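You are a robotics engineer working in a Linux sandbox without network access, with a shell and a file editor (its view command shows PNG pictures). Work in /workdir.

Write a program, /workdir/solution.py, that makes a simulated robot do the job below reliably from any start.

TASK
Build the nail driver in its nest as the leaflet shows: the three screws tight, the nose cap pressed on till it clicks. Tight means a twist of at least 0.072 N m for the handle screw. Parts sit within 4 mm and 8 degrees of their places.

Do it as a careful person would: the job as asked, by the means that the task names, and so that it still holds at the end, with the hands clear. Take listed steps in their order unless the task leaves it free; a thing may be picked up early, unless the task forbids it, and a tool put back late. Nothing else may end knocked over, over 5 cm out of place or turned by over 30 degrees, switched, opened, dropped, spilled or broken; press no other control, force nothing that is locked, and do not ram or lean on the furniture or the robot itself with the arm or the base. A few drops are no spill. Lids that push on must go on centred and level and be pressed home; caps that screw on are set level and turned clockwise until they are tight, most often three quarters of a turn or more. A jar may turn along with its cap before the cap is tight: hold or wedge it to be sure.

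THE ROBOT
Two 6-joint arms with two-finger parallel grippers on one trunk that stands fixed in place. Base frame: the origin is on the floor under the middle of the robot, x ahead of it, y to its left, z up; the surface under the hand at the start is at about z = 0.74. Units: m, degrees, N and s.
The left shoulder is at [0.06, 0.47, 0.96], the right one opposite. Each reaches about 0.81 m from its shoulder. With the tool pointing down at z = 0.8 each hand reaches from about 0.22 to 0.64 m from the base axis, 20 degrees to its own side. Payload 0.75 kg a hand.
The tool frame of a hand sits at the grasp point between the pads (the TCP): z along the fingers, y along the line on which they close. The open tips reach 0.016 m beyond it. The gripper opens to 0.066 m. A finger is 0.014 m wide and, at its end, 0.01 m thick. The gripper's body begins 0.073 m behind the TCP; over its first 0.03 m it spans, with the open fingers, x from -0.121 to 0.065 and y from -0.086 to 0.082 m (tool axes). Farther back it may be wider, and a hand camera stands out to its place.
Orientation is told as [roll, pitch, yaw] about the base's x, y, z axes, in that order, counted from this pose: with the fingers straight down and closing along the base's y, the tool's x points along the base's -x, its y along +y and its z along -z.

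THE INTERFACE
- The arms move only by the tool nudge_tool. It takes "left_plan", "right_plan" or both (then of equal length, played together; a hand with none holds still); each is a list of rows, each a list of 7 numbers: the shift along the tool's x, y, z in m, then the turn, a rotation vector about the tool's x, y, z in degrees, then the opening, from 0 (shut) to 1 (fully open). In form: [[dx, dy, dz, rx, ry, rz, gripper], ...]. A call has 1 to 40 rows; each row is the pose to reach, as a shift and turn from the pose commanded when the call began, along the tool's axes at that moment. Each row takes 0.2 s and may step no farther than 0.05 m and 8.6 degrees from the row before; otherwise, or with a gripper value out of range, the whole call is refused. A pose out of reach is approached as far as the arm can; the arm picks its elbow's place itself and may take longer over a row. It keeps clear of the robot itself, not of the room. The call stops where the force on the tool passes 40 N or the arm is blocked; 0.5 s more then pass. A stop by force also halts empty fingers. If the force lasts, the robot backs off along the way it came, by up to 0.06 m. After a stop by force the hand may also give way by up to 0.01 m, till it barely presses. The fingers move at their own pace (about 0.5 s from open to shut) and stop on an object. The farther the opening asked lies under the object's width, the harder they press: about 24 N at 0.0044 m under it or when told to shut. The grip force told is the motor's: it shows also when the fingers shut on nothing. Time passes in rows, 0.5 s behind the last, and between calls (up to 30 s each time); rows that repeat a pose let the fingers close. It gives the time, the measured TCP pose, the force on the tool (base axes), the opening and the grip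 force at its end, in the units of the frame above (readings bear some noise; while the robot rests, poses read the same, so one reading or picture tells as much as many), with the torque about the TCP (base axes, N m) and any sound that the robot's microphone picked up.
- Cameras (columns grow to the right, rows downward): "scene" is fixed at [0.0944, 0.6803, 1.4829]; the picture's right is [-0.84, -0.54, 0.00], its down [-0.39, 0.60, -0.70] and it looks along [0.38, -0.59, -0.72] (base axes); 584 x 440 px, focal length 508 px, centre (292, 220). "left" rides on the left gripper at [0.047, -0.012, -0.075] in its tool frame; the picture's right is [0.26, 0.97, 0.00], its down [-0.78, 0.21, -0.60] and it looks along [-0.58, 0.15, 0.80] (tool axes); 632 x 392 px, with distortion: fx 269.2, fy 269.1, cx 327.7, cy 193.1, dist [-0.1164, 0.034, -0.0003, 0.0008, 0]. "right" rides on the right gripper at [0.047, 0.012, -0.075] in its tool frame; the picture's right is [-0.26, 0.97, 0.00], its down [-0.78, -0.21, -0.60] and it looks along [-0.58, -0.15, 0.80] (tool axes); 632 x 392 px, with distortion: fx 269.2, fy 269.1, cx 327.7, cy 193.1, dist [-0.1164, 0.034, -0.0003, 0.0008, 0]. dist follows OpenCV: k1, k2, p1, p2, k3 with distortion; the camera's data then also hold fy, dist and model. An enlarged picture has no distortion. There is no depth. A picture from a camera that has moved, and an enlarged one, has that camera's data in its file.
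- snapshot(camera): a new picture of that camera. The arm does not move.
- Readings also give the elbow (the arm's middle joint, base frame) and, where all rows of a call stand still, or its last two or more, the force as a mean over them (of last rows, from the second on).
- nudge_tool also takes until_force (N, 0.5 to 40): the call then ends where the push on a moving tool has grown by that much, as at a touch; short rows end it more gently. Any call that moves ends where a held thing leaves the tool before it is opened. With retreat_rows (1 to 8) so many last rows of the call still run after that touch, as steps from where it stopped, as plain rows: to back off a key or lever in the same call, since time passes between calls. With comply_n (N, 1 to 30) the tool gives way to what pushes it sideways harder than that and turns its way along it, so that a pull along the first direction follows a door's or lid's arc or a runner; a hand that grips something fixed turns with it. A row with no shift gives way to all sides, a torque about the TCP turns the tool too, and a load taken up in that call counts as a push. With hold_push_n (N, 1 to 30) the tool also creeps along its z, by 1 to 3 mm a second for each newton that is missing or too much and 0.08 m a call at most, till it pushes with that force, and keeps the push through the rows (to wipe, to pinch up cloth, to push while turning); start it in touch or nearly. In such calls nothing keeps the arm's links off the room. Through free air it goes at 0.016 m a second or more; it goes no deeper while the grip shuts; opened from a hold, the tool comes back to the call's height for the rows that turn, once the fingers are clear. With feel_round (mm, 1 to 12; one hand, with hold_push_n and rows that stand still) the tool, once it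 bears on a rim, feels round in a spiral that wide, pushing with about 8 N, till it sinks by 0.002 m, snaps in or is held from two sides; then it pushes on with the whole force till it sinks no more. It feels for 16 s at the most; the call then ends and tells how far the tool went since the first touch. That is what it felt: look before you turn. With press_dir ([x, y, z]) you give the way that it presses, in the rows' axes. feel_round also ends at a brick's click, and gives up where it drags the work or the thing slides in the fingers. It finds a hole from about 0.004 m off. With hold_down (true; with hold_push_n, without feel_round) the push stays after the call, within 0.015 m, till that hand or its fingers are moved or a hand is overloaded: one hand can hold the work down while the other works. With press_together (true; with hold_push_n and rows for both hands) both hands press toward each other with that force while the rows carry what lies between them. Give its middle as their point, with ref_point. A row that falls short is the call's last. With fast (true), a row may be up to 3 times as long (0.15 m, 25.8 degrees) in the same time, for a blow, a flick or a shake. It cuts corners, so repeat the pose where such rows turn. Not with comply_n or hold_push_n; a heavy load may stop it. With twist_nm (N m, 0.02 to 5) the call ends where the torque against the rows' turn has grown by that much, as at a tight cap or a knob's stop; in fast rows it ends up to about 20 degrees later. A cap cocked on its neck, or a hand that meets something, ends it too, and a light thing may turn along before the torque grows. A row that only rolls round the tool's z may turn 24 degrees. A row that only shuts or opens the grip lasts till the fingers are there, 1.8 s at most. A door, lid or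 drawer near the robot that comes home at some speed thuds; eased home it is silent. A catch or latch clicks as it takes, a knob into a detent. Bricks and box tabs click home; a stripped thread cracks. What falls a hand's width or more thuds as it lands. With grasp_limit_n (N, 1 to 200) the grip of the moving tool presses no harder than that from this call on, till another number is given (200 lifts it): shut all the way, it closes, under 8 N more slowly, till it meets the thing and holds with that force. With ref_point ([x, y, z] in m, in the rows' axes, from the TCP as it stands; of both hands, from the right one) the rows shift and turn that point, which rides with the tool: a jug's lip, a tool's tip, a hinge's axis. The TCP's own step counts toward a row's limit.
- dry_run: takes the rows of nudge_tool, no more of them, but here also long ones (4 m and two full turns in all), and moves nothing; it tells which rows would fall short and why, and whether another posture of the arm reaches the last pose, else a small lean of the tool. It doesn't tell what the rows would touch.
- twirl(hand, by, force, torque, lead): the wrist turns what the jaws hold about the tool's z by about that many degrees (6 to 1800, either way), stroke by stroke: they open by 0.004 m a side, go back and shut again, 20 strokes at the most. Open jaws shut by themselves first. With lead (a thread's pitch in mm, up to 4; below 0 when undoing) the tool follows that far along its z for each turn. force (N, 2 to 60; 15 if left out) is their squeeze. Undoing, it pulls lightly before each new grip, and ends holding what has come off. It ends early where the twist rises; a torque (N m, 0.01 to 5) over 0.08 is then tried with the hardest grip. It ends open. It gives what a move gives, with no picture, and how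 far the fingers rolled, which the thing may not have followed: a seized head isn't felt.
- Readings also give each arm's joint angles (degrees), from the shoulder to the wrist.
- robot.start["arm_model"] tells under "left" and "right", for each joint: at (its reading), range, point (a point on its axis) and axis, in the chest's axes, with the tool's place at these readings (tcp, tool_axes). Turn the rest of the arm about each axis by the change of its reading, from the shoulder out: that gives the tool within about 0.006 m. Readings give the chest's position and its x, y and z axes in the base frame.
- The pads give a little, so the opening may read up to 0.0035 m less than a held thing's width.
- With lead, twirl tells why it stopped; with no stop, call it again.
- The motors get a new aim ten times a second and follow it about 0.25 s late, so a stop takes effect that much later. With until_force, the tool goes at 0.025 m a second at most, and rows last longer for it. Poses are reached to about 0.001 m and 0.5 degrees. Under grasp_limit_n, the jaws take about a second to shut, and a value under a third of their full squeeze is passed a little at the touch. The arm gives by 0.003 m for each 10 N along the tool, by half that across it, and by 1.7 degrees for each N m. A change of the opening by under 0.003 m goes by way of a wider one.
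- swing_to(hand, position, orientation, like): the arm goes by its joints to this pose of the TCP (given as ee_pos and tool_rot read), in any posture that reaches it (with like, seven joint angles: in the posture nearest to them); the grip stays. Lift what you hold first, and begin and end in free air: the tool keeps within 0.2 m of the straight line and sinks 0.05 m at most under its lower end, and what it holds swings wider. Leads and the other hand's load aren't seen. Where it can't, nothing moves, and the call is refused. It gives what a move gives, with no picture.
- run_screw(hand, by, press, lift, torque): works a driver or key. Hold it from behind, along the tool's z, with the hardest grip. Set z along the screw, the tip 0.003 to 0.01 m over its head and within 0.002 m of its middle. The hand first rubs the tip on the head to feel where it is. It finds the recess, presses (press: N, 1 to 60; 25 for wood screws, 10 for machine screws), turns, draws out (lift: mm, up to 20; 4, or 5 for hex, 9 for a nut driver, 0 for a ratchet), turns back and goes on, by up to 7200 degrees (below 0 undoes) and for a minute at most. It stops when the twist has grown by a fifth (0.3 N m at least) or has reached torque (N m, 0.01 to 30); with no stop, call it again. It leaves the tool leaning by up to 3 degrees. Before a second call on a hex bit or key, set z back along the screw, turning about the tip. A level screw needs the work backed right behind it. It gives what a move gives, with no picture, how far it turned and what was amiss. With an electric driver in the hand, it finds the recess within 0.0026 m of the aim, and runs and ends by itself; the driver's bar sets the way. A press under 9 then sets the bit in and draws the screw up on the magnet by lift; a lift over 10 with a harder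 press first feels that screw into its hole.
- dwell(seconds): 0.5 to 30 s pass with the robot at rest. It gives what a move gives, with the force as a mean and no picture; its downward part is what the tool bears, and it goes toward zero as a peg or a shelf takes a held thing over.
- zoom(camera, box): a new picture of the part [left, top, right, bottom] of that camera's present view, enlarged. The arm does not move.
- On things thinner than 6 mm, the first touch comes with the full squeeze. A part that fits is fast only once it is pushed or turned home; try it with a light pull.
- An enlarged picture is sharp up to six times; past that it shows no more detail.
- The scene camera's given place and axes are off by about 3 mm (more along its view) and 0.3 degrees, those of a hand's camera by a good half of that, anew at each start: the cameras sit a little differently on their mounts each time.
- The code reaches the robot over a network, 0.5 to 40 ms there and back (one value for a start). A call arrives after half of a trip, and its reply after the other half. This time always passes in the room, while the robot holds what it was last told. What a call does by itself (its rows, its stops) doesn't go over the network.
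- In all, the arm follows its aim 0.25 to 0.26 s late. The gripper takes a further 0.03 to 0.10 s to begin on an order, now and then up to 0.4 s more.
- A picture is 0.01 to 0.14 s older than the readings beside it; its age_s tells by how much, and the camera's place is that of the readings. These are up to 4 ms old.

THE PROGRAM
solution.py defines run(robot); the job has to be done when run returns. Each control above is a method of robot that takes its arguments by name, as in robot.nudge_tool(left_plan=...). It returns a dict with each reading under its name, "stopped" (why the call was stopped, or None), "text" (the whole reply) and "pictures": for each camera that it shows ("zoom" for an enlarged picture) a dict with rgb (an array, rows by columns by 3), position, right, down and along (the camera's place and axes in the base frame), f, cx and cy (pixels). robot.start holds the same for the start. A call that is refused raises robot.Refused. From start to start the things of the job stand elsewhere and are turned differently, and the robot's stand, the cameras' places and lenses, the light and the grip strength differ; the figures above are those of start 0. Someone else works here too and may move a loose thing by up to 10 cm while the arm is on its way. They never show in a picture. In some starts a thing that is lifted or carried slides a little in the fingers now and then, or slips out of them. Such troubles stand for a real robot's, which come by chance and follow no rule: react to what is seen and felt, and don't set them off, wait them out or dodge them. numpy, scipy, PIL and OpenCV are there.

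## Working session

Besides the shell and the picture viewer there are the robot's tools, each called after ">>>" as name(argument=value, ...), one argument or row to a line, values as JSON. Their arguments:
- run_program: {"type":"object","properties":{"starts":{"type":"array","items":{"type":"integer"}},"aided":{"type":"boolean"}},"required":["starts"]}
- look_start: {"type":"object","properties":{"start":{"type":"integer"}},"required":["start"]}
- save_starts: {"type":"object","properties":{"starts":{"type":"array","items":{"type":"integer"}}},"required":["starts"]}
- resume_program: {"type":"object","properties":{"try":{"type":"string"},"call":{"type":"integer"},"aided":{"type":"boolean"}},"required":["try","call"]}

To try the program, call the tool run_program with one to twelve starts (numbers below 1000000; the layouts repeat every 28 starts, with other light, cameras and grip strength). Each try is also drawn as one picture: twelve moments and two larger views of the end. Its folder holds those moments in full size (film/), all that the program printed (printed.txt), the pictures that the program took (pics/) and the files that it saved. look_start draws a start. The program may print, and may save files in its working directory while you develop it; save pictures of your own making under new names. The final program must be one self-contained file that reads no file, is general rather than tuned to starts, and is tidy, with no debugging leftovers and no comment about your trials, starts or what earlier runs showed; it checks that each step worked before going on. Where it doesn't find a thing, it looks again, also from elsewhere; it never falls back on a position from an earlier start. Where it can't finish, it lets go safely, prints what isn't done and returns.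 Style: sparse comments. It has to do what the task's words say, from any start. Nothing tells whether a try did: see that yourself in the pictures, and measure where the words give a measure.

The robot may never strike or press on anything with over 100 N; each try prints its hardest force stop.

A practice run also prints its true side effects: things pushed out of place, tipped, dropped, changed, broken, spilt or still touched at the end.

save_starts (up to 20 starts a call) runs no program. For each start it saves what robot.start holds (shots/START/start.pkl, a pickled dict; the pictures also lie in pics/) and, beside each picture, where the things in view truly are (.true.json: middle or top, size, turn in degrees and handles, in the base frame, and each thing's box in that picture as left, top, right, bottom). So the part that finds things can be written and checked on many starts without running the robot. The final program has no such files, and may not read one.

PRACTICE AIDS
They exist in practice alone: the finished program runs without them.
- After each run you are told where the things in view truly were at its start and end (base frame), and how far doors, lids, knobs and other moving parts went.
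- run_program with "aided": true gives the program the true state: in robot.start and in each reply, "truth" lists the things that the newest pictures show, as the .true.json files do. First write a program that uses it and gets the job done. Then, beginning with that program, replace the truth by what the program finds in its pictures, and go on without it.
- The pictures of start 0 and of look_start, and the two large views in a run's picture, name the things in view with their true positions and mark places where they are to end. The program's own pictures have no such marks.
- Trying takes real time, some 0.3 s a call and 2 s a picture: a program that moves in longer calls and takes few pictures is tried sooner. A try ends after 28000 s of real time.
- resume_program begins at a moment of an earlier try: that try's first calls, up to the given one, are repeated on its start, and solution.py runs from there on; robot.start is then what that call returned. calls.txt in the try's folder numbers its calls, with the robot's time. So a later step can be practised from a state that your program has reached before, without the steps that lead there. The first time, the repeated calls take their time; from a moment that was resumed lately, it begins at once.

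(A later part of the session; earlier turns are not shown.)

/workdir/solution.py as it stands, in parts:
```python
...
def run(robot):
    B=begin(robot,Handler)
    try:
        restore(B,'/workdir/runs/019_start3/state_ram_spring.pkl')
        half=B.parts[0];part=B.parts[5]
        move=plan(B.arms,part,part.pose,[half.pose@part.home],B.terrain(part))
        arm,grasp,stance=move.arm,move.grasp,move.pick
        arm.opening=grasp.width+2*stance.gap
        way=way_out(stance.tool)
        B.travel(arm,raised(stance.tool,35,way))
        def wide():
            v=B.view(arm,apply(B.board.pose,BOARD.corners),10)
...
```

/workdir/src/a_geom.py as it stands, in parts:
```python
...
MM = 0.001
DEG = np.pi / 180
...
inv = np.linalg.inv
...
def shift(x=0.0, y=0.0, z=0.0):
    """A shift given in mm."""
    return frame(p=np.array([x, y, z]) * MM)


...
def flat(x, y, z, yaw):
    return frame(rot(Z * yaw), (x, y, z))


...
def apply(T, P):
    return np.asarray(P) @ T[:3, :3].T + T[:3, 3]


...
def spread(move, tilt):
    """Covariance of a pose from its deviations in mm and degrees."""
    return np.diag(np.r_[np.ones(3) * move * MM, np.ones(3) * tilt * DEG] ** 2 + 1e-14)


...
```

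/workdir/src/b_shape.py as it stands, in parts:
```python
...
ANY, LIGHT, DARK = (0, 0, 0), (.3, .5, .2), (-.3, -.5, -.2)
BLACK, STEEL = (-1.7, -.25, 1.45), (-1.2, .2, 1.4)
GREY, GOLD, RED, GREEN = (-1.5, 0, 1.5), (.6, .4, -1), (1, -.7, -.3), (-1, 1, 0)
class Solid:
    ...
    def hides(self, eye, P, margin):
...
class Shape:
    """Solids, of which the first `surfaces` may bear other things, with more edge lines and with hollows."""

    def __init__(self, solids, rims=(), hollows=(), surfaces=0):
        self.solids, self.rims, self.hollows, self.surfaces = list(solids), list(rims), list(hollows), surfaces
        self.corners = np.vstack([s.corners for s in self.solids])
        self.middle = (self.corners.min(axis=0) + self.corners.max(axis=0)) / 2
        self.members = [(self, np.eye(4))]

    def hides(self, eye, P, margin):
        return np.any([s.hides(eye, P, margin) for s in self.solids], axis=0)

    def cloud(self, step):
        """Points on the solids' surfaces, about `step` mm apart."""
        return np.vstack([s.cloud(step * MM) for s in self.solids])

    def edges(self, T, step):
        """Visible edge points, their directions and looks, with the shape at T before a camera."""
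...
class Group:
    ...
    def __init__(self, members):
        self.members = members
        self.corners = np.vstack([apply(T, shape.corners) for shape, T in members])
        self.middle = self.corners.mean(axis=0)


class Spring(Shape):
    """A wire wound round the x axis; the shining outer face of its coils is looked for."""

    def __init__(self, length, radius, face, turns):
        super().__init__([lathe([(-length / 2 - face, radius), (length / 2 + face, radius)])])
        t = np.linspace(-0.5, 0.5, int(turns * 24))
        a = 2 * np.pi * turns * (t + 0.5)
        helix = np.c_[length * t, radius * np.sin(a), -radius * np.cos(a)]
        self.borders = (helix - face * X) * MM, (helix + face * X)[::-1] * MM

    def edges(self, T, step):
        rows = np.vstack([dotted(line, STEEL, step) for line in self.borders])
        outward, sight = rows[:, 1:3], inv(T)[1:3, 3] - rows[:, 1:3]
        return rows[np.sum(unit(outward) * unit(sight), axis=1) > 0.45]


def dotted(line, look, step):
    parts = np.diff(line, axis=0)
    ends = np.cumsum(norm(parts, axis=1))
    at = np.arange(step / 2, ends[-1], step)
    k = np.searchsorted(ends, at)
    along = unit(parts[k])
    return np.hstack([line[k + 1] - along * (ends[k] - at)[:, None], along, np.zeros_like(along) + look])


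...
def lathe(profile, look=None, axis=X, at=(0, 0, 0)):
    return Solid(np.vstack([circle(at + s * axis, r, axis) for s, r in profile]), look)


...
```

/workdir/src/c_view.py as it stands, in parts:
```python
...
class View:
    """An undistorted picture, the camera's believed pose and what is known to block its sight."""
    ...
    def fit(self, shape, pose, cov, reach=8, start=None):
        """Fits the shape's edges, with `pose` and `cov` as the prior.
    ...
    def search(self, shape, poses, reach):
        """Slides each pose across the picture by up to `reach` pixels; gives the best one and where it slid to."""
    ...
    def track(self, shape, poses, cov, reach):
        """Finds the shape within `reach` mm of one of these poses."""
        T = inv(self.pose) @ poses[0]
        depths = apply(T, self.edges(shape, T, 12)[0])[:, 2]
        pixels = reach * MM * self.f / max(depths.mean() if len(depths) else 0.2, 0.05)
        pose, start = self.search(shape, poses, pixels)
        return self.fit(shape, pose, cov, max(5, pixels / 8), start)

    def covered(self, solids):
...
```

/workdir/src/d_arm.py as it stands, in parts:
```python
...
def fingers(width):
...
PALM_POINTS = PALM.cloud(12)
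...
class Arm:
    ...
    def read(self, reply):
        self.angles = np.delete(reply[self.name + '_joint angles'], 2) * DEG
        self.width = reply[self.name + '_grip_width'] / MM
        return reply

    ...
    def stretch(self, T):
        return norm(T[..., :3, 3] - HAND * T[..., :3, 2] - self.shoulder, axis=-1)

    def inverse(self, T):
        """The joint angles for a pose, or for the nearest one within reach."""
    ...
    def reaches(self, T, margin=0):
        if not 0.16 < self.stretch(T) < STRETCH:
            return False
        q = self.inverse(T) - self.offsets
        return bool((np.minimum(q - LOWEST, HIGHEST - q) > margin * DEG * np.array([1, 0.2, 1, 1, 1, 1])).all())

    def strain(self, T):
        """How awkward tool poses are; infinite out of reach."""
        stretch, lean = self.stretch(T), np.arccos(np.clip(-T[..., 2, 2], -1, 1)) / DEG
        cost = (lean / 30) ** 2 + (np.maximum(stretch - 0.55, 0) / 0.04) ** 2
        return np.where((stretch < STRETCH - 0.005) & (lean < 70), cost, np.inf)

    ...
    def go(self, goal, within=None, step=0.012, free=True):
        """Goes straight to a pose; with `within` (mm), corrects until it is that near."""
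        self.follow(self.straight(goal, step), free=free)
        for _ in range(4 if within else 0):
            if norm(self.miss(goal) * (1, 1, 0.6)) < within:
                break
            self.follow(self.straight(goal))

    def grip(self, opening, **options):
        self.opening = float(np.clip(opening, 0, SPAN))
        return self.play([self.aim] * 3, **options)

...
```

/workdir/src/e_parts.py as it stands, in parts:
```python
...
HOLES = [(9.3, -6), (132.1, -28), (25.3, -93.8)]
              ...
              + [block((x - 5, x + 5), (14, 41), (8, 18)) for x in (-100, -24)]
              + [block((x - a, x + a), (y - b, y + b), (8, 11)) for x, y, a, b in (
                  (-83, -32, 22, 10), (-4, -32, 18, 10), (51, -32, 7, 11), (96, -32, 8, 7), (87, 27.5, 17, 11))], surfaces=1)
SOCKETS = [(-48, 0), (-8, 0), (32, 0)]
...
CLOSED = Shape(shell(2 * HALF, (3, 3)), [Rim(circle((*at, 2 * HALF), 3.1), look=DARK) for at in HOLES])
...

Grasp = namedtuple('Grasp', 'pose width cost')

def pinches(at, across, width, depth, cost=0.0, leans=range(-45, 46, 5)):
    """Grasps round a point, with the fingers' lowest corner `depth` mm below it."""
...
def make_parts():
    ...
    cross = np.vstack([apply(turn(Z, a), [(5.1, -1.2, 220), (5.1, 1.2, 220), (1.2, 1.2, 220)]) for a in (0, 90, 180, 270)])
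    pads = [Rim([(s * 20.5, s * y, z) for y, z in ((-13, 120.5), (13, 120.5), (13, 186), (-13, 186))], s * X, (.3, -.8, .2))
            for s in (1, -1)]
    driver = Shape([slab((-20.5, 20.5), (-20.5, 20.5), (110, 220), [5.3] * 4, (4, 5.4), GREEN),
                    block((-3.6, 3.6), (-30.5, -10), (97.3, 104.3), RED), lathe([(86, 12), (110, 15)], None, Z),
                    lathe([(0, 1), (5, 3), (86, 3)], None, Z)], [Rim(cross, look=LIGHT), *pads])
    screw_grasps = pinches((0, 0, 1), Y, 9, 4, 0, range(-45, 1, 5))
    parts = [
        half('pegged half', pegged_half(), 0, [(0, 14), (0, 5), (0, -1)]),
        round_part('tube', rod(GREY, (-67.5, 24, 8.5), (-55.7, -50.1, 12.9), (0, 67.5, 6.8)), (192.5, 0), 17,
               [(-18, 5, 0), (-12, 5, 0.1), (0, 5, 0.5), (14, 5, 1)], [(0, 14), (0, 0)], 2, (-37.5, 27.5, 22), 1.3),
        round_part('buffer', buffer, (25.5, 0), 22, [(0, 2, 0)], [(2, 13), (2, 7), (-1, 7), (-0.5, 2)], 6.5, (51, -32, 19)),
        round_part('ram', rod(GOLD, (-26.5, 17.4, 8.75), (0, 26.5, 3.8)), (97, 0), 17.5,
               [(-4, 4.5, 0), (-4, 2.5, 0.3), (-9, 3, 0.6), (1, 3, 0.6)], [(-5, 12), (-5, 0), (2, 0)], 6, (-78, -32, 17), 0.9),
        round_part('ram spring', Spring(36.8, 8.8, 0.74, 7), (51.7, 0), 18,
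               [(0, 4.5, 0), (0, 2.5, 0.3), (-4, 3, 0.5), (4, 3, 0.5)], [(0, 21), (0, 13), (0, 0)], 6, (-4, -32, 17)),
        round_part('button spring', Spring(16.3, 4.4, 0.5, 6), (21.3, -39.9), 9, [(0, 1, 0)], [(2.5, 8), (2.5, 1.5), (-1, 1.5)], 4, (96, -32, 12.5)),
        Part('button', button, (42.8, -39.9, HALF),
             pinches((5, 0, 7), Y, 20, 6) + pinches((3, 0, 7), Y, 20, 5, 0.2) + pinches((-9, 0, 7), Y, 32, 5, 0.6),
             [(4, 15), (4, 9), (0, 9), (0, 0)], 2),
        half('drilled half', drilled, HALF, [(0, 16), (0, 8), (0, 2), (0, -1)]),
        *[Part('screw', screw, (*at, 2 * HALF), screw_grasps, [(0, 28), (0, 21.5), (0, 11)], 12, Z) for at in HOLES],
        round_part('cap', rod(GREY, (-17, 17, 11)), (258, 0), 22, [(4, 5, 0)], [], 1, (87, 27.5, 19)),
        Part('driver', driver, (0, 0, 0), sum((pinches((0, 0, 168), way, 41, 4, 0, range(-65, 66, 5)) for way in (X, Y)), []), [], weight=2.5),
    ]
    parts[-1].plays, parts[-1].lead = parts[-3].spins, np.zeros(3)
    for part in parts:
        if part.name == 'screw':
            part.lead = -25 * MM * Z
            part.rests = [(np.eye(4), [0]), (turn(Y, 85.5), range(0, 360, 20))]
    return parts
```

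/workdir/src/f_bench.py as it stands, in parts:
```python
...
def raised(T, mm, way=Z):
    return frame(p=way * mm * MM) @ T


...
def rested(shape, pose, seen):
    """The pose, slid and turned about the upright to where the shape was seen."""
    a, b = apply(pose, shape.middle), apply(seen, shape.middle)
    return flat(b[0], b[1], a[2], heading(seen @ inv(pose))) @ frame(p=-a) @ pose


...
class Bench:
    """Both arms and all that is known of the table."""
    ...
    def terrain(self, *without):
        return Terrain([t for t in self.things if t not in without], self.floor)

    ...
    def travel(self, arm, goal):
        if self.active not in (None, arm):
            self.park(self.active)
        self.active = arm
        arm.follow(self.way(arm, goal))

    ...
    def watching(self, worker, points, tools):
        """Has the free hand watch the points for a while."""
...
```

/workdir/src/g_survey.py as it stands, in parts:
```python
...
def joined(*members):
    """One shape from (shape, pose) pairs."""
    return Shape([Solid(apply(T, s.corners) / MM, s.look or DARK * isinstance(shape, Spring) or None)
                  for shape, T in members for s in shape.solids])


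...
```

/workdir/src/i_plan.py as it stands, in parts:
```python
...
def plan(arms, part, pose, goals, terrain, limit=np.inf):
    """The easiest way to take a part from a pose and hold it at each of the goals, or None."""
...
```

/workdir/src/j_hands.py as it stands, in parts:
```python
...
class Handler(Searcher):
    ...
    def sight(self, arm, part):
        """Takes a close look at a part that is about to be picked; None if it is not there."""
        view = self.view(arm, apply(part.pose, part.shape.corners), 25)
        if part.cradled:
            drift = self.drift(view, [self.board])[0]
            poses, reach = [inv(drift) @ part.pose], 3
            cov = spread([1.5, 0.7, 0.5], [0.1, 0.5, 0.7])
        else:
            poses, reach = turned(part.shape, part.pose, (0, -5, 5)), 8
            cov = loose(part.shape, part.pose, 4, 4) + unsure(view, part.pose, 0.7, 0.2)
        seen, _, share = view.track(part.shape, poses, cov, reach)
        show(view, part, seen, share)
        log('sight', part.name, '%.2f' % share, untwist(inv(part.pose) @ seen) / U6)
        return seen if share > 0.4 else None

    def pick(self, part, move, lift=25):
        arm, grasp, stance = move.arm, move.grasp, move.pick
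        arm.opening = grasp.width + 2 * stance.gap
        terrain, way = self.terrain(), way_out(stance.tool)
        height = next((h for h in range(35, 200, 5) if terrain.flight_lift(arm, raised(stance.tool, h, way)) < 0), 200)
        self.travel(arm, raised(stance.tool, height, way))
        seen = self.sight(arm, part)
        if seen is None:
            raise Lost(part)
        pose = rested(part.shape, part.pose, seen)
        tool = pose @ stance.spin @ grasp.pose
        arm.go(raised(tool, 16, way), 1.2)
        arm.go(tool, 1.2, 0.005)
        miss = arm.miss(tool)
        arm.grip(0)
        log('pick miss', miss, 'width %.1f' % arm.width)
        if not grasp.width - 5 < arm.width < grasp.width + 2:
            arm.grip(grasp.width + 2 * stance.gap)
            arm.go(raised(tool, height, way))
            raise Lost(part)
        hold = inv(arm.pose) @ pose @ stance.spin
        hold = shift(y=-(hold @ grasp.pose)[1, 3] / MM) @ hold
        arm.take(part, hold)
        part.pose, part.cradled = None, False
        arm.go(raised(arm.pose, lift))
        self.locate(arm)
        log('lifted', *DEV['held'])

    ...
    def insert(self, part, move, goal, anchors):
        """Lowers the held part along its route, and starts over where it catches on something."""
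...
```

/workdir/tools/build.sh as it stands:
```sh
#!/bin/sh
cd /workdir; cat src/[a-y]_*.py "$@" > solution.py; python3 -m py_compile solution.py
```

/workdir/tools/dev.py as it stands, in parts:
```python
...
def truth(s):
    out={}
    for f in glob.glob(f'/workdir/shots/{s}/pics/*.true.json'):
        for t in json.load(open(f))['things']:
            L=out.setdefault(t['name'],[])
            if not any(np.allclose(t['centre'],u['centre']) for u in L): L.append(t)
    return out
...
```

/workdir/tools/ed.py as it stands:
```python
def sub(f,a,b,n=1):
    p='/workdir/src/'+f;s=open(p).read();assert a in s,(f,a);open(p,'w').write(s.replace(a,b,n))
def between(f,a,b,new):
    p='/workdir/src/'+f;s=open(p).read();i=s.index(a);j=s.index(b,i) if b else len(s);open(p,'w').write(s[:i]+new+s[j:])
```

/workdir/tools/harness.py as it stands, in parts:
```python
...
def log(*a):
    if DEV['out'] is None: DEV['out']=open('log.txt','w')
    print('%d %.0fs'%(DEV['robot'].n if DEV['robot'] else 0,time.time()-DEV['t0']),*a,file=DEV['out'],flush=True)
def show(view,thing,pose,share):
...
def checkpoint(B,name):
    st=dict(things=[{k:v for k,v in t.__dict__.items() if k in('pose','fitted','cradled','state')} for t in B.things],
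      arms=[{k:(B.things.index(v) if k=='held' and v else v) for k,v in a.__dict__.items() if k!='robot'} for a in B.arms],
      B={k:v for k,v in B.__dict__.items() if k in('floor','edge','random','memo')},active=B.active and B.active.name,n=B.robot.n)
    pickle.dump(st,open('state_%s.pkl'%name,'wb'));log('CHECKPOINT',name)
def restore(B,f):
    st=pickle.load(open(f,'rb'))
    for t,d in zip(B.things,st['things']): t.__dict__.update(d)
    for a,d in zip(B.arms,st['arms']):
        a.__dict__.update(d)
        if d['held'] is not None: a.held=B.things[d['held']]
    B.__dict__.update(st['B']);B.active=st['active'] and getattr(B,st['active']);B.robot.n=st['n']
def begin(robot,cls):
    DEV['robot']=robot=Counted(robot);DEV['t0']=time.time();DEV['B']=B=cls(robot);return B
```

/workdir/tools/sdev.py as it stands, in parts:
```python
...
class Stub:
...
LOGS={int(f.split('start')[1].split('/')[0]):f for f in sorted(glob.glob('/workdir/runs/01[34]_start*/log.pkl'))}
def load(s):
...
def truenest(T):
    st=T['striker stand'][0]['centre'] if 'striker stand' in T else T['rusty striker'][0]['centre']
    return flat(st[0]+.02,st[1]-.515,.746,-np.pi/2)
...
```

View /tmp/mt.png

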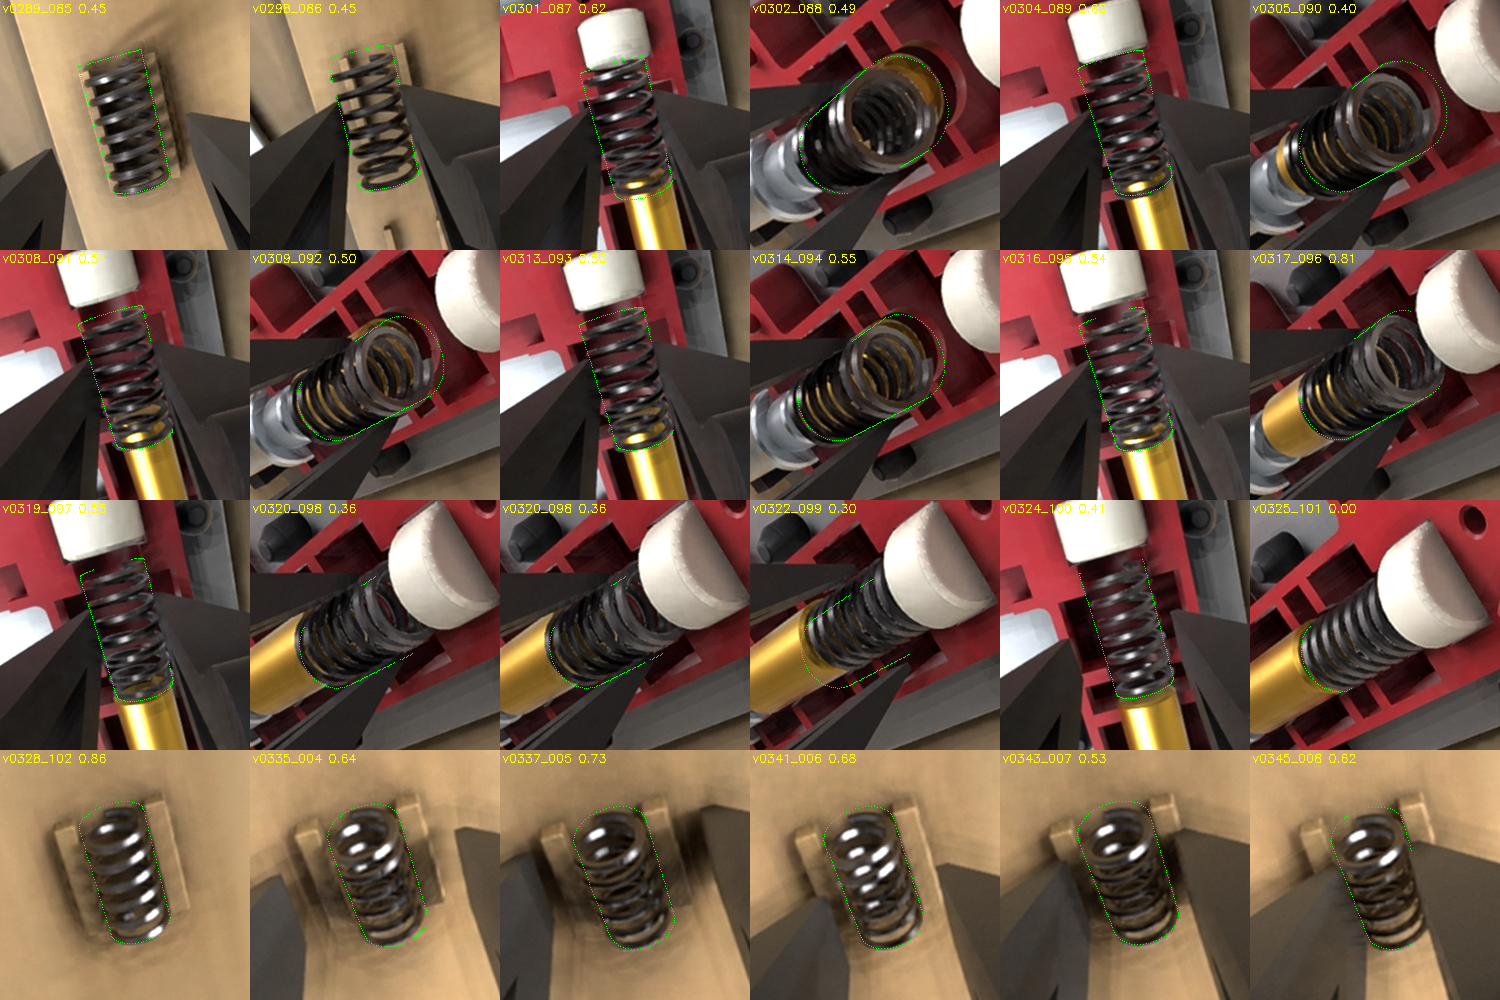

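```bash
cd /workdir
cat > /tmp/e.py <<'EOF'
exec(open('/workdir/tools/ed.py').read())
between('b_shape.py','class Spring(Shape):','def dotted','')
sub('b_shape.py','''    """Solids, of which the first `surfaces` may bear other things, with more edge lines and with hollows."""

    def __init__(self, solids, rims=(), hollows=(), surfaces=0):
        self.solids, self.rims, self.hollows, self.surfaces = list(solids), list(rims), list(hollows), surfaces
''','''    """Solids, of which the first `surfaces` may bear other things, with more edge lines and with hollows.

    Detail finer than `grain`, such as a spring's coils, is not modelled.
    """

    def __init__(self, solids, rims=(), hollows=(), surfaces=0, grain=0.0):
        self.solids, self.rims, self.hollows = list(solids), list(rims), list(hollows)
        self.surfaces, self.grain = surfaces, grain * MM
''')
sub('b_shape.py','''        self.members = members
        self.corners = np.vstack([apply(T''','''        self.members, self.grain = members, 0.0
        self.corners = np.vstack([apply(T''')
sub('b_shape.py','(-1.2, .2, 1.4)','(-1.3, 0, .7)')
sub('c_view.py','''        pixels = reach * MM * self.f / max(depths.mean() if len(depths) else 0.2, 0.05)
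        pose, start = self.search(shape, poses, pixels)
        return self.fit(shape, pose, cov, max(5, pixels / 8), start)
''','''        depth = max(depths.mean() if len(depths) else 0.2, 0.05)
        view = self.shrunk(5 * depth / (shape.grain * self.f)) if shape.grain * self.f > 5 * depth else self
        pixels = reach * MM * view.f / depth
        pose, start = view.search(shape, poses, pixels)
        return view.fit(shape, pose, cov, max(5, pixels / 8), start)

    def shrunk(self, scale):
        rgb = cv2.resize(self.rgb, None, fx=scale, fy=scale, interpolation=cv2.INTER_AREA)
        cx, cy = (self.centre + 0.5) * scale
        return View(dict(rgb=rgb, f=self.f * scale, cx=cx, cy=cy), self.pose,
                    [(shape, self.pose @ inv(back)) for shape, back, _, _ in self.blockers])
''')
sub('g_survey.py','s.look or DARK * isinstance(shape, Spring) or None','s.look')
sub('e_parts.py','Spring(36.8, 8.8, 0.74, 7)','spring(35, 8.6, 5.2)')
sub('e_parts.py','''Spring(16.3, 4.4, 0.5, 6), (21.3, -39.9), 9, [(0, 1, 0)], [(2.5, 8), (2.5, 1.5), (-1, 1.5)], 4, (96, -32, 12.5)),''',
 '''spring(15.5, 4.4, 2.7), (20.8, -39.9), 9, [(0, 1, 0)], [(2, 10), (2, 3.5)], 5, (96, -32, 12.5)),''')
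sub('e_parts.py','''Grasp = namedtuple('Grasp', 'pose width cost')''','''def spring(length, radius, pitch):
    return Shape([lathe([(-length / 2, radius), (length / 2, radius)], STEEL)], grain=pitch)


Grasp = namedtuple('Grasp', 'pose width cost')''')
sub('e_parts.py','(8, 11)) for x, y, a, b','(8, 10.4)) for x, y, a, b')
sub('e_parts.py','(96, -32, 8, 7)','(96, -32, 6, 8)')
sub('j_hands.py','''        view = self.view(arm, apply(part.pose, part.shape.corners), 25)
        if part.cradled:
            drift = self.drift(view, [self.board])[0]
            poses, reach = [inv(drift) @ part.pose], 3
            cov = spread([1.5, 0.7, 0.5], [0.1, 0.5, 0.7])
''','''        view = self.view(arm, apply(part.pose, part.shape.corners), 45 if part.cradled else 25)
        if part.cradled:
            drift = self.drift(view, [self.board])[0]
            poses, reach = [inv(drift) @ part.pose], 3
            cov = spread([1, 0.7, 0.5], [0.1, 0.5, 0.7])
''')
sub('j_hands.py','''        arm.go(raised(tool, 16, way), 1.2)
        arm.go(tool, 1.2, 0.005)
''','''        arm.go(raised(tool, 16, way), 1.2)
        if part.name == 'button spring':
            arm.go(raised(tool, 6, way), 0.8)
            arm.grip(13)
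            arm.go(raised(tool, -4.5), step=0.003, free=False)
        else:
            arm.go(tool, 1.2, 0.005)
''')
EOF
python3 /tmp/e.py
cat > /tmp/x3.py <<'EOF'
def tr(B,name): return [(t['centre'],t.get('tilt'),t.get('yaw')) for t in B.robot.truth if name in t['name']]
def put(B,part,goal,anchors):
    move=plan(B.arms,part,part.pose,[goal],B.terrain(part))
    log('PLAN',part.name,move and (move.arm.name,round(float(move.cost),2),move.pick.gap,round(float(move.places[0].lift),1),move.places[0].tool[2,:3]))
    B.pick(part,move);seen=B.insert(part,move,goal,anchors)
    log('TRUTH',tr(B,{'pegged half':'pegged','drilled half':'drilled','ram':'brass','button':'release','screw':'handle screw'}.get(part.name,part.name)))
    return seen
def run(robot):
    B=begin(robot,Handler)
    try:
        restore(B,'/workdir/runs/019_start3/state_ram_spring.pkl')
        half=B.parts[0]
        for part in B.parts[5:8]:
            seen=put(B,part,half.pose@part.home,[B.nest,half])
            checkpoint(B,part.name.replace(' ','_'))
        half.shape=CLOSED;half.relief=None,[]
        for p in B.parts[2:8]: p.pose=None
        for part in B.parts[8:11]:
            part.pose=rested(part.shape,raised(half.pose@part.home,4.8),put(B,part,half.pose@part.home,[B.nest,half]))
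        checkpoint(B,'screws')
    except Exception:
        log(traceback.format_exc())
EOF
tools/build.sh tools/harness.py /tmp/x3.py
```

```text
(no output)
```

>>> resume_program(
  try="019_start3",
  call=326,
  aided=true,
)

```text
start 3: the program ran to its end; ended at 930 s after 251 calls; force stops 0; side effects: none; picture: runs/022_start3/film.png
truly, at the start (base frame, m): pegged handle half middle [0.374, 0.23, 0.751], turned -128.0 degrees; collared nail tube middle [0.611, -0.11, 0.762], turned -14.0 degrees; brass ram middle [0.564, -0.056, 0.757], turned -15.0 degrees; ram spring middle [0.545, -0.128, 0.757], turned -15.0 degrees; nylon buffer middle [0.531, -0.181, 0.759], turned -15.0 degrees; release button middle [0.521, 0.062, 0.747], turned -110.0 degrees; button spring middle [0.52, -0.225, 0.752], turned -15.0 degrees; drilled handle half middle [0.588, 0.219, 0.749], turned -161.0 degrees; handle screw middle [0.631, -0.311, 0.754], turned -4.0 degrees; handle screw middle [0.372, -0.297, 0.754], turned 69.0 degrees; handle screw middle [0.391, -0.17, 0.754], turned -54.0 degrees; chrome nose cap middle [0.58, -0.231, 0.759], turned -14.0 degrees; electric cross screwdriver middle [0.437, -0.372, 0.899], turned -90.0 degrees; way bar (green end pushed in: it drives in; red: o middle [0.433, -0.372, 0.848], slid to 0.005 (shut -0.005, open 0.005); cross screwdriver middle [0.527, -0.372, 0.837], turned -90.0 degrees; screw stand middle [0.345, -0.276, 0.751], turned -92.0 degrees
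truly, at the end (base frame, m): pegged handle half middle [0.42, -0.01, 0.757], turned -90.0 degrees; collared nail tube middle [0.463, -0.128, 0.763], turned -178.0 degrees; brass ram middle [0.462, -0.034, 0.763], turned -180.0 degrees; ram spring middle [0.462, 0.012, 0.763], turned 0.0 degrees; nylon buffer middle [0.462, 0.039, 0.762], turned -180.0 degrees; release button middle [0.423, 0.022, 0.763], turned -90.0 degrees; drilled handle half middle [0.42, -0.01, 0.772], turned -90.0 degrees; handle screw middle [0.456, 0.056, 0.774], turned 46.0 degrees; handle screw middle [0.368, 0.04, 0.774], turned -46.0 degrees; handle screw middle [0.434, -0.067, 0.774], turned 4.0 degrees; chrome nose cap middle [0.582, -0.231, 0.759], turned 164.0 degrees; works board middle [0.576, -0.139, 0.749], turned -105.0 degrees; screw stand middle [0.345, -0.276, 0.751], turned -92.0 degrees; rusty striker middle [0.442, 0.58, 0.792], turned -90.0 degrees; striker stand middle [0.442, 0.58, 0.76], turned -90.0 degrees; way bar (green end pushed in: it drives in; red: o middle [0.433, -0.372, 0.848], slid to 0.005 (shut -0.005, open 0.005)
truly, parts that move: way bar (green end pushed in: it drives in; red: o slides from -5 (shut) to 5 (open) mm: 5 at the start, 5 to 5 on the way, 5 at the end; electric cross screwdriver shaft turns from 0 (shut) to 360 (open) degrees: -0 at the start, -0 to -0 on the way, -0 at the end
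```

```bash
cd /workdir; cut -c1-170 runs/022_start3/log.txt
```

```text
326 1s PLAN button spring ('right', 1.7, 6, 3.6, array([-0.25, -0.17, -0.95]))
328 6s sight button spring 0.50 [-2.71 -0.63  2.56 -0.03  0.38 -0.39]
337 13s pick miss [-1.07 -1.03  2.34] width 7.9
339 15s lifted [0.65] [ 0.75 -0.02  0.64 -0.01 -3.95 -0.03]
343 24s over left [0.6  0.62] [ 0.85 -0.1  -0.78 -0.05  3.05 -0.08]
346 28s align [-0.42 -0.73  1.1 ] [0.56 0.44] [-0.24 -0.02 -0.15 -0.01  0.07 -0.02]
353 35s align [ 0.48 -0.77 -0.47] [0.42 0.49] [-0.03 -0.02  0.56 -0.   -0.36 -0.01]
359 42s align [ 0.08  0.9  -0.01] [0.59 0.67] [ 0.34 -0.05 -0.3  -0.02 -4.03 -0.03]
365 48s align [-0.1   0.26  0.74] [0.43 0.8 ] [ 0.19 -0.06 -0.06 -0.02 -0.49 -0.  ]
368 52s step [ 0.31 -0.65 -2.05] high 2.0 2.1 [0.42 0.  ] [ 0.  0.  0. -0. -0.  0.]
372 56s check button spring 0.91 [ 0.35  0.1  -0.17 -0.02 -0.23  0.63]
373 57s check button spring 0.30 [ 0.35  0.1  -0.17 -0.02 -0.23  0.63]
374 59s TRUTH [([0.422, 0.044, 0.762], 90, 0.0)]
374 59s CHECKPOINT button_spring
374 59s PLAN button ('left', 1.93, 6, 0.0, array([ 0.34,  0.  , -0.94]))
377 65s sight button 0.65 [-0.36  0.53 -0.15 -0.04  0.04 -0.67]
383 72s pick miss [0.15 0.36 0.04] width 18.4
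385 76s lifted [0.99] [-3.27 -0.08  0.31 -0.33 -0.67  1.1 ]
389 87s over right [1.   0.52] [ 0.7  -0.17 -0.79  0.22 -0.75  0.18]
393 92s align [ 0.56 -0.22  0.09] [1.   0.53] [-0.01  0.09  0.05 -0.07 -0.03 -0.38]
396 96s step [-0.05  0.17  0.02] high -0.5 0.4 [1.   0.36] [-0.4  -0.04  0.12 -0.1   1.98  0.12]
399 100s step [ 0.43 -0.81 -1.26] high 1.0 1.6 [0.93 0.51] [ 0.35 -0.05 -0.27  0.09 -1.41 -0.23]
402 104s step [ 0.66 -0.26 -2.04] high 1.6 2.4 [1.   0.56] [ 0.15 -0.22 -0.58  0.33  1.21  0.17]
406 109s check button 0.94 [ 0.14 -0.09 -0.58 -1.19  1.01  0.5 ]
407 111s check button 0.63 [ 0.13 -0.02 -0.62 -0.26  0.8   0.61]
408 114s TRUTH [([0.422, 0.022, 0.763], 1, -90.0)]
408 114s CHECKPOINT button
408 114s PLAN drilled half ('left', 1.55, 6, 0.0, array([ 0.26,  0.  , -0.97]))
410 119s sight drilled half 0.85 [ 0.02 -0.48  0.1   0.09 -0.24  0.03]
415 124s pick miss [ 0.22 -0.39  1.25] width 31.5
417 126s lifted [0.9] [ 0.76  0.34 -1.58 -0.14  0.34 -0.33]
422 149s over right [0.77 0.8 ] [-0.22  0.1   0.22 -0.55 -0.77  0.05]
429 158s align [-0.74  1.01  0.84] [0.73 0.73] [-0.12  0.07 -0.12  0.16  0.08 -0.09]
436 166s align [-2.83 -0.74 -2.22] [0.66 0.74] [-0.12 -0.21  0.35 -0.26  0.01  0.02]
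439 170s align [-0.43 -0.12  0.49] [0.83 0.71] [ 0.08  0.23 -0.44  0.26  0.03 -0.02]
442 174s step [1.29 0.66 2.32] high -4.2 -0.5 [0.77 0.42] [-0.6  -0.18  1.02 -0.37 -1.6  -0.03]
445 180s step [-0.62 -1.2  -4.11] high 2.0 7.2 [0.65 0.45] [-0.29 -0.1  -0.69  0.71  2.14  0.46]
450 188s align [ 0.59 -0.3   0.27] [0.78 0.54] [ 0.55 -0.   -0.23 -0.07 -0.01 -0.05]
453 193s step [0.67 0.89 1.53] high -2.5 -0.2 [0.75 0.48] [-0.85 -0.05  0.03  0.61  0.3   0.22]
456 198s step [-0.71  0.33 -0.83] high 0.3 1.4 [0.69 0.43] [-0.07  0.06  0.68 -0.14 -0.47  0.07]
459 205s step [-1.58  0.32 -2.46] high 2.0 2.7 [0.74 0.39] [-0.08  0.07  0.27 -0.19 -0.31 -0.01]
463 210s check drilled half 0.80 [-0.07 -0.77 -0.55  0.25 -0.58  0.3 ]
464 211s check drilled half 0.72 [ 0.07 -0.5   0.32  0.15 -0.3   0.2 ]
465 214s TRUTH [([0.42, -0.011, 0.772], 0, -90.0)]
465 214s CHECKPOINT drilled_half
465 216s PLAN screw ('right', 2.74, 6, 4.0, array([-0.42,  0.  , -0.91]))
469 224s sight screw 0.85 [-0.62 -0.37  0.16 -0.08  0.01  4.79]
472 228s pick miss [-0.83 -0.36 -1.24] width 7.7
474 231s lifted [0.8] [ 0.14  0.17 -0.27  0.74 -2.59 -0.19]
478 243s over left [0.83 0.85] [ 0.02 -0.27 -0.89 -0.62  1.58  0.1 ]
482 249s align [-1.31  0.06  1.13] [0.79 0.9 ] [ 0.37 -0.34 -0.11 -0.67 -1.25  0.17]
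489 257s align [ 0.74 -1.25 -3.14] [0.8  0.77] [-0.2   0.02  0.25 -0.   -0.29  0.09]
496 264s align [ 0.72  0.89 -0.95] [0.83 0.78] [-0.03  0.39  0.11  0.28  0.34  0.03]
502 271s align [ 0.05 -0.54  1.48] [0.82 0.87] [-0.52 -0.88  1.62 -0.16 -0.12 -0.23]
505 277s step [-0.27  0.47  0.39] high -0.5 -0.3 [0.81 0.86] [ 0.53  1.01 -1.38  0.03 -0.67  0.34]
508 285s step [ 0.45 -0.36  0.25] high -0.5 -0.1 [0.61 0.85] [ 0.08 -0.02  0.58  0.05 -2.37 -0.08]
512 289s check screw 0.61 [-1.66  1.51  2.47 -0.6  -0.57 -0.04]
513 290s check screw 0.66 [-0.64  0.57  4.53  0.13 -0.25 -0.24]
514 292s TRUTH [([0.456, 0.056, 0.774], 0, 46.0), ([0.391, -0.17, 0.754], 0, -54.0)]
514 295s PLAN screw ('right', 0.99, 6, 3.7, array([-0.09,  0.  , -1.  ]))
516 298s sight screw 0.61 [-0.24  0.41 -0.04 -0.09 -0.05 -4.83]
522 303s pick miss [ 0.04 -0.66 -0.27] width 7.8
524 305s lifted [0.67] [-0.85  0.2   0.16  0.09 -0.66  0.06]
528 315s over left [0.9 0.8] [-0.08  0.03  0.4   1.1   0.73  0.04]
531 319s align [-0.47 -0.59 -1.05] [0.88 0.86] [ 0.22 -0.16 -0.37  0.01 -0.38  0.02]
534 325s step [-0.73  0.28  0.86] high -0.9 -0.8 [0.81 0.91] [-0.23 -0.02  0.46 -0.19  0.12  0.06]
537 334s step [ 0.31 -0.33  2.61] high -2.8 -2.5 [0.72 0.89] [-0.22 -0.14 -0.22  0.16 -2.94 -0.05]
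541 338s check screw 0.56 [-1.43  1.29  0.83 -0.47 -0.85  0.09]
542 339s check screw 0.37 [-1.43  1.29  0.83 -0.47 -0.85  0.09]
543 344s TRUTH [([0.456, 0.055, 0.774], 0, 46.0), ([0.434, -0.068, 0.774], 0, 4.0)]
543 345s PLAN screw ('right', 1.35, 6, 4.0, array([-0.17,  0.  , -0.98]))
545 350s sight screw 0.94 [ 0.06 -0.46  0.02  0.03  0.02  4.77]
551 356s pick miss [-0.36 -0.32  0.34] width 8.0
553 358s lifted [0.83] [-0.45 -0.02  0.9   0.66 -0.33 -0.14]
557 372s over left [0.81 0.88] [ 1.    0.16 -0.4   0.35 -0.8   0.25]
561 380s align [-1.26  0.07  2.35] [0.88 0.81] [-0.5  -0.19 -0.07 -0.12 -1.25  0.04]
565 386s align [-0.14 -0.46  0.94] [0.84 0.83] [ 0.02  0.11  0.31  0.04  0.83 -0.01]
568 391s step [-1.34 -0.39  3.8 ] high -3.9 -3.7 [0.86 0.76] [ 0.16  0.05 -0.2  -0.02  0.76  0.01]
571 400s step [-0.17 -0.4   0.82] high -1.0 -0.7 [0.84 0.73] [-0.79 -0.12  0.66  0.13  2.61 -0.03]
575 405s check screw 0.67 [-1.86  1.38  1.24 -0.69 -0.52  0.03]
576 406s check screw 0.74 [-0.39  0.27  4.72  0.69 -0.68  0.01]
577 409s TRUTH [([0.456, 0.056, 0.774], 0, 46.0), ([0.368, 0.04, 0.774], 0, -46.0), ([0.434, -0.067, 0.774], 0, 4.0)]
577 409s CHECKPOINT screws
```

```bash
cd /workdir
cat > /tmp/a.py <<'EOF'
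exec(open('/workdir/tools/sdev.py').read())
B=Bench(Stub());d=B.part('driver')
racks=[]
for s in LOGS:
    _,T=load(s);t=T['electric cross screwdriver'][0];N=truenest(T)
    print(s%28,t['centre'],t['yaw'],N[:2,3])
    racks.append((t['centre'],t['yaw']))
for s in range(28):
    T=truth(s);print(s,[ (t['centre'],t['yaw']) for n in('electric cross screwdriver','cross screwdriver') for t in T.get(n,[])],end=' ; ')
print()
arm=B.right
for z in (135,150,168):
  for lean in range(-80,81,10):
    g=pinches((0,0,z),Y,41,4,0,[lean])[0]
    eye=apply(g.pose@arm.mount,np.zeros(3));vis=not Shape(d.shape.solids[:3]).hides(eye,np.array([[0,0,0.]]),2*MM)[0] and not fingers(41).hides(arm.mount[:3,3],apply(inv(g.pose),np.zeros((1,3))),MM)[0]
    uv=apply(inv(g.pose@arm.mount),np.zeros(3));uv=uv[:2]/uv[2]*269
    gap=cKDTree(apply(g.pose,PALM_POINTS)).query(d.points)[0].min()/MM
    ok=0
    for c,y in racks:
        P=flat(c[0],c[1],.746,y*DEG)
        ok+=any(arm.reaches(P@G.pose,6) and arm.reaches(raised(P@G.pose,90),6) for G in pinches((0,0,z),Y,41,4,0,[lean]))
    reach=0
    for x0,y0 in itertools.product((.362,.412,.462),(-.035,.065,.115,.165)):
        N=flat(x0,y0,.746,-np.pi/2)
        reach+=all(any(arm.reaches(T,6) and arm.stretch(T)<.585 and arm.reaches(raised(T,30),6) for T in N@shift(*h,40)@d.plays@g.pose) for h in HOLES)
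    print(z,lean,'vis',vis,uv.round(0),'gap %.0f'%gap,'rack',ok,'holes',reach)
EOF
python3 /tmp/a.py
```

```text
0 [0.44, -0.35, 0.899] -94.0 [0.41 0.11]
1 [0.494, -0.422, 0.899] -107.0 [0.46 0.02]
2 [0.397, -0.429, 0.899] -100.0 [0.41 0.02]
3 [0.437, -0.372, 0.899] -90.0 [0.46 0.06]
4 [0.402, -0.374, 0.899] -108.0 [0.41 0.06]
7 [0.508, -0.457, 0.899] -65.0 [0.46 0.02]
8 [0.441, -0.34, 0.899] -83.0 [0.41 0.11]
11 [0.443, -0.454, 0.899] -88.0 [ 0.41 -0.04]
15 [0.52, -0.314, 0.899] -58.0 [0.46 0.17]
16 [0.427, -0.266, 0.899] -91.0 [0.36 0.17]
21 [0.458, -0.291, 0.899] -94.0 [0.46 0.17]
24 [0.387, -0.406, 0.899] -77.0 [0.36 0.06]
27 [0.527, -0.469, 0.899] -92.0 [ 0.46 -0.04]
0 [([0.44, -0.35, 0.899], -94.0), ([0.53, -0.355, 0.837], -94.0)] ; 1 [([0.494, -0.422, 0.899], -107.0), ([0.58, -0.449, 0.837], -107.0)] ; 2 [([0.397, -0.429, 0.899], -100.0), ([0.485, -0.445, 0.837], -100.0)] ; 3 [([0.437, -0.372, 0.899], -90.0), ([0.527, -0.372, 0.837], -90.0)] ; 4 [([0.402, -0.373, 0.899], -108.0), ([0.487, -0.402, 0.837], -108.0)] ; 5 [([0.472, -0.422, 0.899], -75.0), ([0.559, -0.399, 0.837], -75.0)] ; 6 [([0.423, -0.417, 0.899], -82.0), ([0.512, -0.405, 0.837], -82.0)] ; 7 [([0.508, -0.457, 0.899], -65.0), ([0.59, -0.419, 0.837], -65.0)] ; 8 [([0.441, -0.34, 0.899], -83.0)] ; 9 [([0.436, -0.412, 0.899], -104.0), ([0.523, -0.433, 0.837], -104.0)] ; 10 [([0.429, -0.356, 0.899], -92.0), ([0.519, -0.359, 0.837], -92.0)] ; 11 [([0.443, -0.454, 0.899], -88.0), ([0.533, -0.45, 0.837], -88.0)] ; 12 [([0.393, -0.326, 0.899], -99.0), ([0.481, -0.34, 0.837], -99.0)] ; 13 [([0.408, -0.417, 0.899], -92.0), ([0.498, -0.421, 0.837], -92.0)] ; 14 [([0.472, -0.447, 0.899], -83.0), ([0.561, -0.436, 0.837], -83.0)] ; 15 [([0.52, -0.314, 0.899], -58.0), ([0.597, -0.267, 0.837], -58.0)] ; 16 [([0.427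, -0.266, 0.899], -91.0), ([0.517, -0.268, 0.837], -91.0)] ; 17 [] ; 18 [([0.437, -0.394, 0.899], -73.0), ([0.523, -0.367, 0.837], -73.0)] ; 19 [([0.484, -0.493, 0.899], -75.0), ([0.57, -0.469, 0.837], -75.0)] ; 20 [([0.512, -0.487, 0.899], -73.0), ([0.598, -0.46, 0.837], -73.0)] ; 21 [([0.458, -0.291, 0.899], -94.0), ([0.548, -0.297, 0.837], -94.0)] ; 22 [([0.399, -0.31, 0.899], -113.0), ([0.482, -0.344, 0.837], -113.0)] ; 23 [([0.43, -0.365, 0.899], -100.0), ([0.519, -0.381, 0.837], -100.0)] ; 24 [([0.387, -0.406, 0.899], -77.0), ([0.475, -0.385, 0.837], -77.0)] ; 25 [([0.425, -0.384, 0.899], -75.0), ([0.512, -0.361, 0.837], -75.0)] ; 26 [([0.57, -0.454, 0.899], -90.0)] ; 27 [([0.527, -0.469, 0.899], -92.0), ([0.617, -0.472, 0.837], -92.0)] ; 
135 -80 vis True [-222. -858.] gap 63 rack 13 holes 12
135 -70 vis True [-142. -607.] gap 55 rack 13 holes 12
135 -60 vis True [ -97. -465.] gap 44 rack 13 holes 12
135 -50 vis True [ -68. -370.] gap 31 rack 13 holes 11
135 -40 vis True [ -48. -300.] gap 17 rack 13 holes 10
135 -30 vis True [ -33. -246.] gap 6 rack 13 holes 7
135 -20 vis True [ -20. -200.] gap 2 rack 13 holes 5
135 -10 vis True [ -10. -160.] gap 1 rack 13 holes 3
135 0 vis False [  -1. -125.] gap 1 rack 13 holes 2
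135 10 vis False [  6. -94.] gap 1 rack 13 holes 3
135 20 vis False [ 13. -65.] gap 1 rack 13 holes 5
135 30 vis False [ 20. -37.] gap 3 rack 13 holes 7
135 40 vis False [ 25. -11.] gap 9 rack 13 holes 10
135 50 vis False [30. 15.] gap 18 rack 13 holes 11
135 60 vis True [36. 41.] gap 27 rack 13 holes 12
135 70 vis True [41. 69.] gap 39 rack 13 holes 12
135 80 vis True [46. 98.] gap 53 rack 13 holes 12
150 -80 vis True [ -290. -1107.] gap 63 rack 13 holes 12
150 -70 vis True [-167. -711.] gap 55 rack 13 holes 12
150 -60 vis True [-109. -519.] gap 44 rack 13 holes 12
150 -50 vis True [ -75. -402.] gap 33 rack 13 holes 11
150 -40 vis True [ -52. -321.] gap 24 rack 13 holes 10
150 -30 vis True [ -35. -260.] gap 19 rack 13 holes 7
150 -20 vis True [ -21. -209.] gap 16 rack 13 holes 4
150 -10 vis True [ -10. -167.] gap 15 rack 13 holes 3
150 0 vis False [  -1. -130.] gap 13 rack 13 holes 2
150 10 vis False [  7. -97.] gap 14 rack 13 holes 3
150 20 vis False [ 14. -66.] gap 15 rack 13 holes 4
150 30 vis False [ 20. -37.] gap 16 rack 13 holes 7
150 40 vis False [ 26. -10.] gap 21 rack 13 holes 10
150 50 vis False [32. 17.] gap 27 rack 13 holes 11
150 60 vis True [37. 45.] gap 35 rack 13 holes 12
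150 70 vis True [43. 75.] gap 44 rack 13 holes 12
150 80 vis True [ 48. 106.] gap 54 rack 13 holes 12
168 -80 vis True [ -412. -1556.] gap 63 rack 13 holes 12
168 -70 vis True [-203. -855.] gap 55 rack 13 holes 12
168 -60 vis True [-124. -586.] gap 47 rack 13 holes 12
168 -50 vis True [ -82. -439.] gap 42 rack 13 holes 11
168 -40 vis True [ -56. -344.] gap 38 rack 13 holes 9
168 -30 vis True [ -37. -275.] gap 34 rack 13 holes 7
168 -20 vis True [ -22. -219.] gap 33 rack 13 holes 4
168 -10 vis True [ -11. -173.] gap 31 rack 13 holes 3
168 0 vis False [  -1. -134.] gap 30 rack 13 holes 2
168 10 vis False [  7. -99.] gap 32 rack 13 holes 3
168 20 vis False [ 15. -67.] gap 33 rack 13 holes 4
168 30 vis False [ 21. -37.] gap 32 rack 13 holes 7
168 40 vis False [27. -9.] gap 34 rack 13 holes 9
168 50 vis False [33. 20.] gap 39 rack 13 holes 11
168 60 vis True [39. 49.] gap 44 rack 13 holes 12
168 70 vis True [45. 81.] gap 50 rack 13 holes 12
168 80 vis True [ 51. 115.] gap 57 rack 13 holes 12
```

```bash
cd /workdir; cat > /tmp/e.py <<'EOF'
exec(open('/workdir/tools/ed.py').read())
sub('e_parts.py',"sum((pinches((0, 0, 168), way, 41, 4, 0, range(-65, 66, 5)) for way in (X, Y)), [])","sum((pinches((0, 0, 142), way, 41, 4, 0, (65, 70)) for way in (X, Y)), [])")
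sub('d_arm.py',"(lean < 70)","(lean < 75)")
EOF
python3 /tmp/e.py
cat > /tmp/x5.py <<'EOF'
def tr(B,name): return [(t['centre'],t.get('tilt'),t.get('yaw')) for t in B.robot.truth if name in t['name']]
def run(robot):
    B=begin(robot,Handler)
    try:
        restore(B,'/workdir/runs/022_start3/state_screws.pkl')
        half=B.parts[0];half.shape=CLOSED;part=B.part('driver');screws=B.parts[8:11]
        goals=[raised(s.pose,4) for s in screws]
        move=plan(B.arms,part,part.pose,goals,B.terrain(part))
        arm=move.arm
        log('PLAN',arm.name,move.cost,move.pick.tool,[arm.inverse(s.tool)/DEG for s in [move.pick]+move.places])
        B.pick(part,move,80)
        log(tr(B,'electric'),B.robot.last.get('right_ft_force'))
        for m in (60,15):
            v=B.view(arm,apply(arm.pose@arm.hold,[[0,0,0.],[0,0,.08]]),m);show(v,part,arm.pose@arm.hold,0);show(v,B.rack,B.rack.pose,0)
        checkpoint(B,'driver')
        tool=raised(goals[1]@move.places[1].spin@inv(arm.hold),15)
        B.travel(arm,tool)
        tip=apply(tool@arm.hold,np.zeros(3))
        with B.watching(arm,tip+np.outer((-15,0,20),Z*MM),[tool,raised(tool,-20),raised(tool,20)]):
            for a in (arm,B.watcher):
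                for pts,m in ((tip[None],12),(tip[None],45),(apply(tool@arm.hold,part.shape.corners),20)):
                    v=B.view(a,pts,m);B.drift(v,[B.nest,half]);show(v,part,arm.pose@arm.hold,0)
            log(tr(B,'electric'),tr(B,'handle screw'),arm.pose@arm.hold)
        checkpoint(B,'over')
    except Exception:
        log(traceback.format_exc())
EOF
tools/build.sh tools/harness.py /tmp/x5.py; tail -2 runs/022_start3/calls.txt
```

```text
576 925.1 s zoom
577 930.4 s nudge_tool
```

>>> resume_program(
  try="022_start3",
  call=577,
  aided=true,
)

```text
start 3: the program ran to its end; ended at 954 s after 14 calls; force stops 0; side effects: nd power is still touched; picture: runs/023_start3/film.png
truly, at the start (base frame, m): pegged handle half middle [0.374, 0.23, 0.751], turned -128.0 degrees; collared nail tube middle [0.611, -0.11, 0.762], turned -14.0 degrees; brass ram middle [0.564, -0.056, 0.757], turned -15.0 degrees; ram spring middle [0.545, -0.128, 0.757], turned -15.0 degrees; nylon buffer middle [0.531, -0.181, 0.759], turned -15.0 degrees; release button middle [0.521, 0.062, 0.747], turned -110.0 degrees; button spring middle [0.52, -0.225, 0.752], turned -15.0 degrees; drilled handle half middle [0.588, 0.219, 0.749], turned -161.0 degrees; handle screw middle [0.631, -0.311, 0.754], turned -4.0 degrees; handle screw middle [0.372, -0.297, 0.754], turned 69.0 degrees; handle screw middle [0.391, -0.17, 0.754], turned -54.0 degrees; chrome nose cap middle [0.58, -0.231, 0.759], turned -14.0 degrees; electric cross screwdriver middle [0.437, -0.372, 0.899], turned -90.0 degrees; way bar (green end pushed in: it drives in; red: o middle [0.433, -0.372, 0.848], slid to 0.005 (shut -0.005, open 0.005); cross screwdriver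 middle [0.527, -0.372, 0.837], turned -90.0 degrees; screw stand middle [0.345, -0.276, 0.751], turned -92.0 degrees
truly, at the end (base frame, m): pegged handle half middle [0.42, -0.01, 0.757], turned -90.0 degrees; collared nail tube middle [0.463, -0.128, 0.763], turned -179.0 degrees; brass ram middle [0.462, -0.033, 0.763], turned 180.0 degrees; ram spring middle [0.463, 0.012, 0.763], turned 0.0 degrees; nylon buffer middle [0.462, 0.039, 0.763], turned -180.0 degrees; release button middle [0.423, 0.023, 0.763], turned -90.0 degrees; drilled handle half middle [0.42, -0.01, 0.772], turned -90.0 degrees; handle screw middle [0.456, 0.056, 0.774], turned 47.0 degrees; handle screw middle [0.429, -0.052, 0.782], turned 164.0 degrees; chrome nose cap middle [0.582, -0.231, 0.759], turned 164.0 degrees; electric cross screwdriver middle [0.436, -0.066, 0.962], turned -75.0 degrees; way bar (green end pushed in: it drives in; red: o middle [0.431, -0.068, 0.912], slid to 0.005 (shut -0.005, open 0.005); electric cross screwdriver shaft middle [0.436, -0.068, 0.859], turned to -0.1 degrees (shut 0.0, open 360.0); works board middle [0.576, -0.139, 0.749], turned -105.0 degrees; screw stand middle [0.345, -0.276, 0.751], turned -92.0 degrees; cross screwdriver middle [0.526, -0.372, 0.837], turned -90.0 degrees
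truly, parts that move: way bar (green end pushed in: it drives in; red: o slides from -5 (shut) to 5 (open) mm: 5 at the start, 5 to 5 on the way, 5 at the end; electric cross screwdriver shaft turns from 0 (shut) to 360 (open) degrees: -0.1 at the start, -0.1 to -0.1 on the way, -0.1 at the end; electric cross screwdriver shaft turns from 0 (shut) to 360 (open) degrees: -0.1 at the start, -0.1 to -0.1 on the way, -0.1 at the end
```

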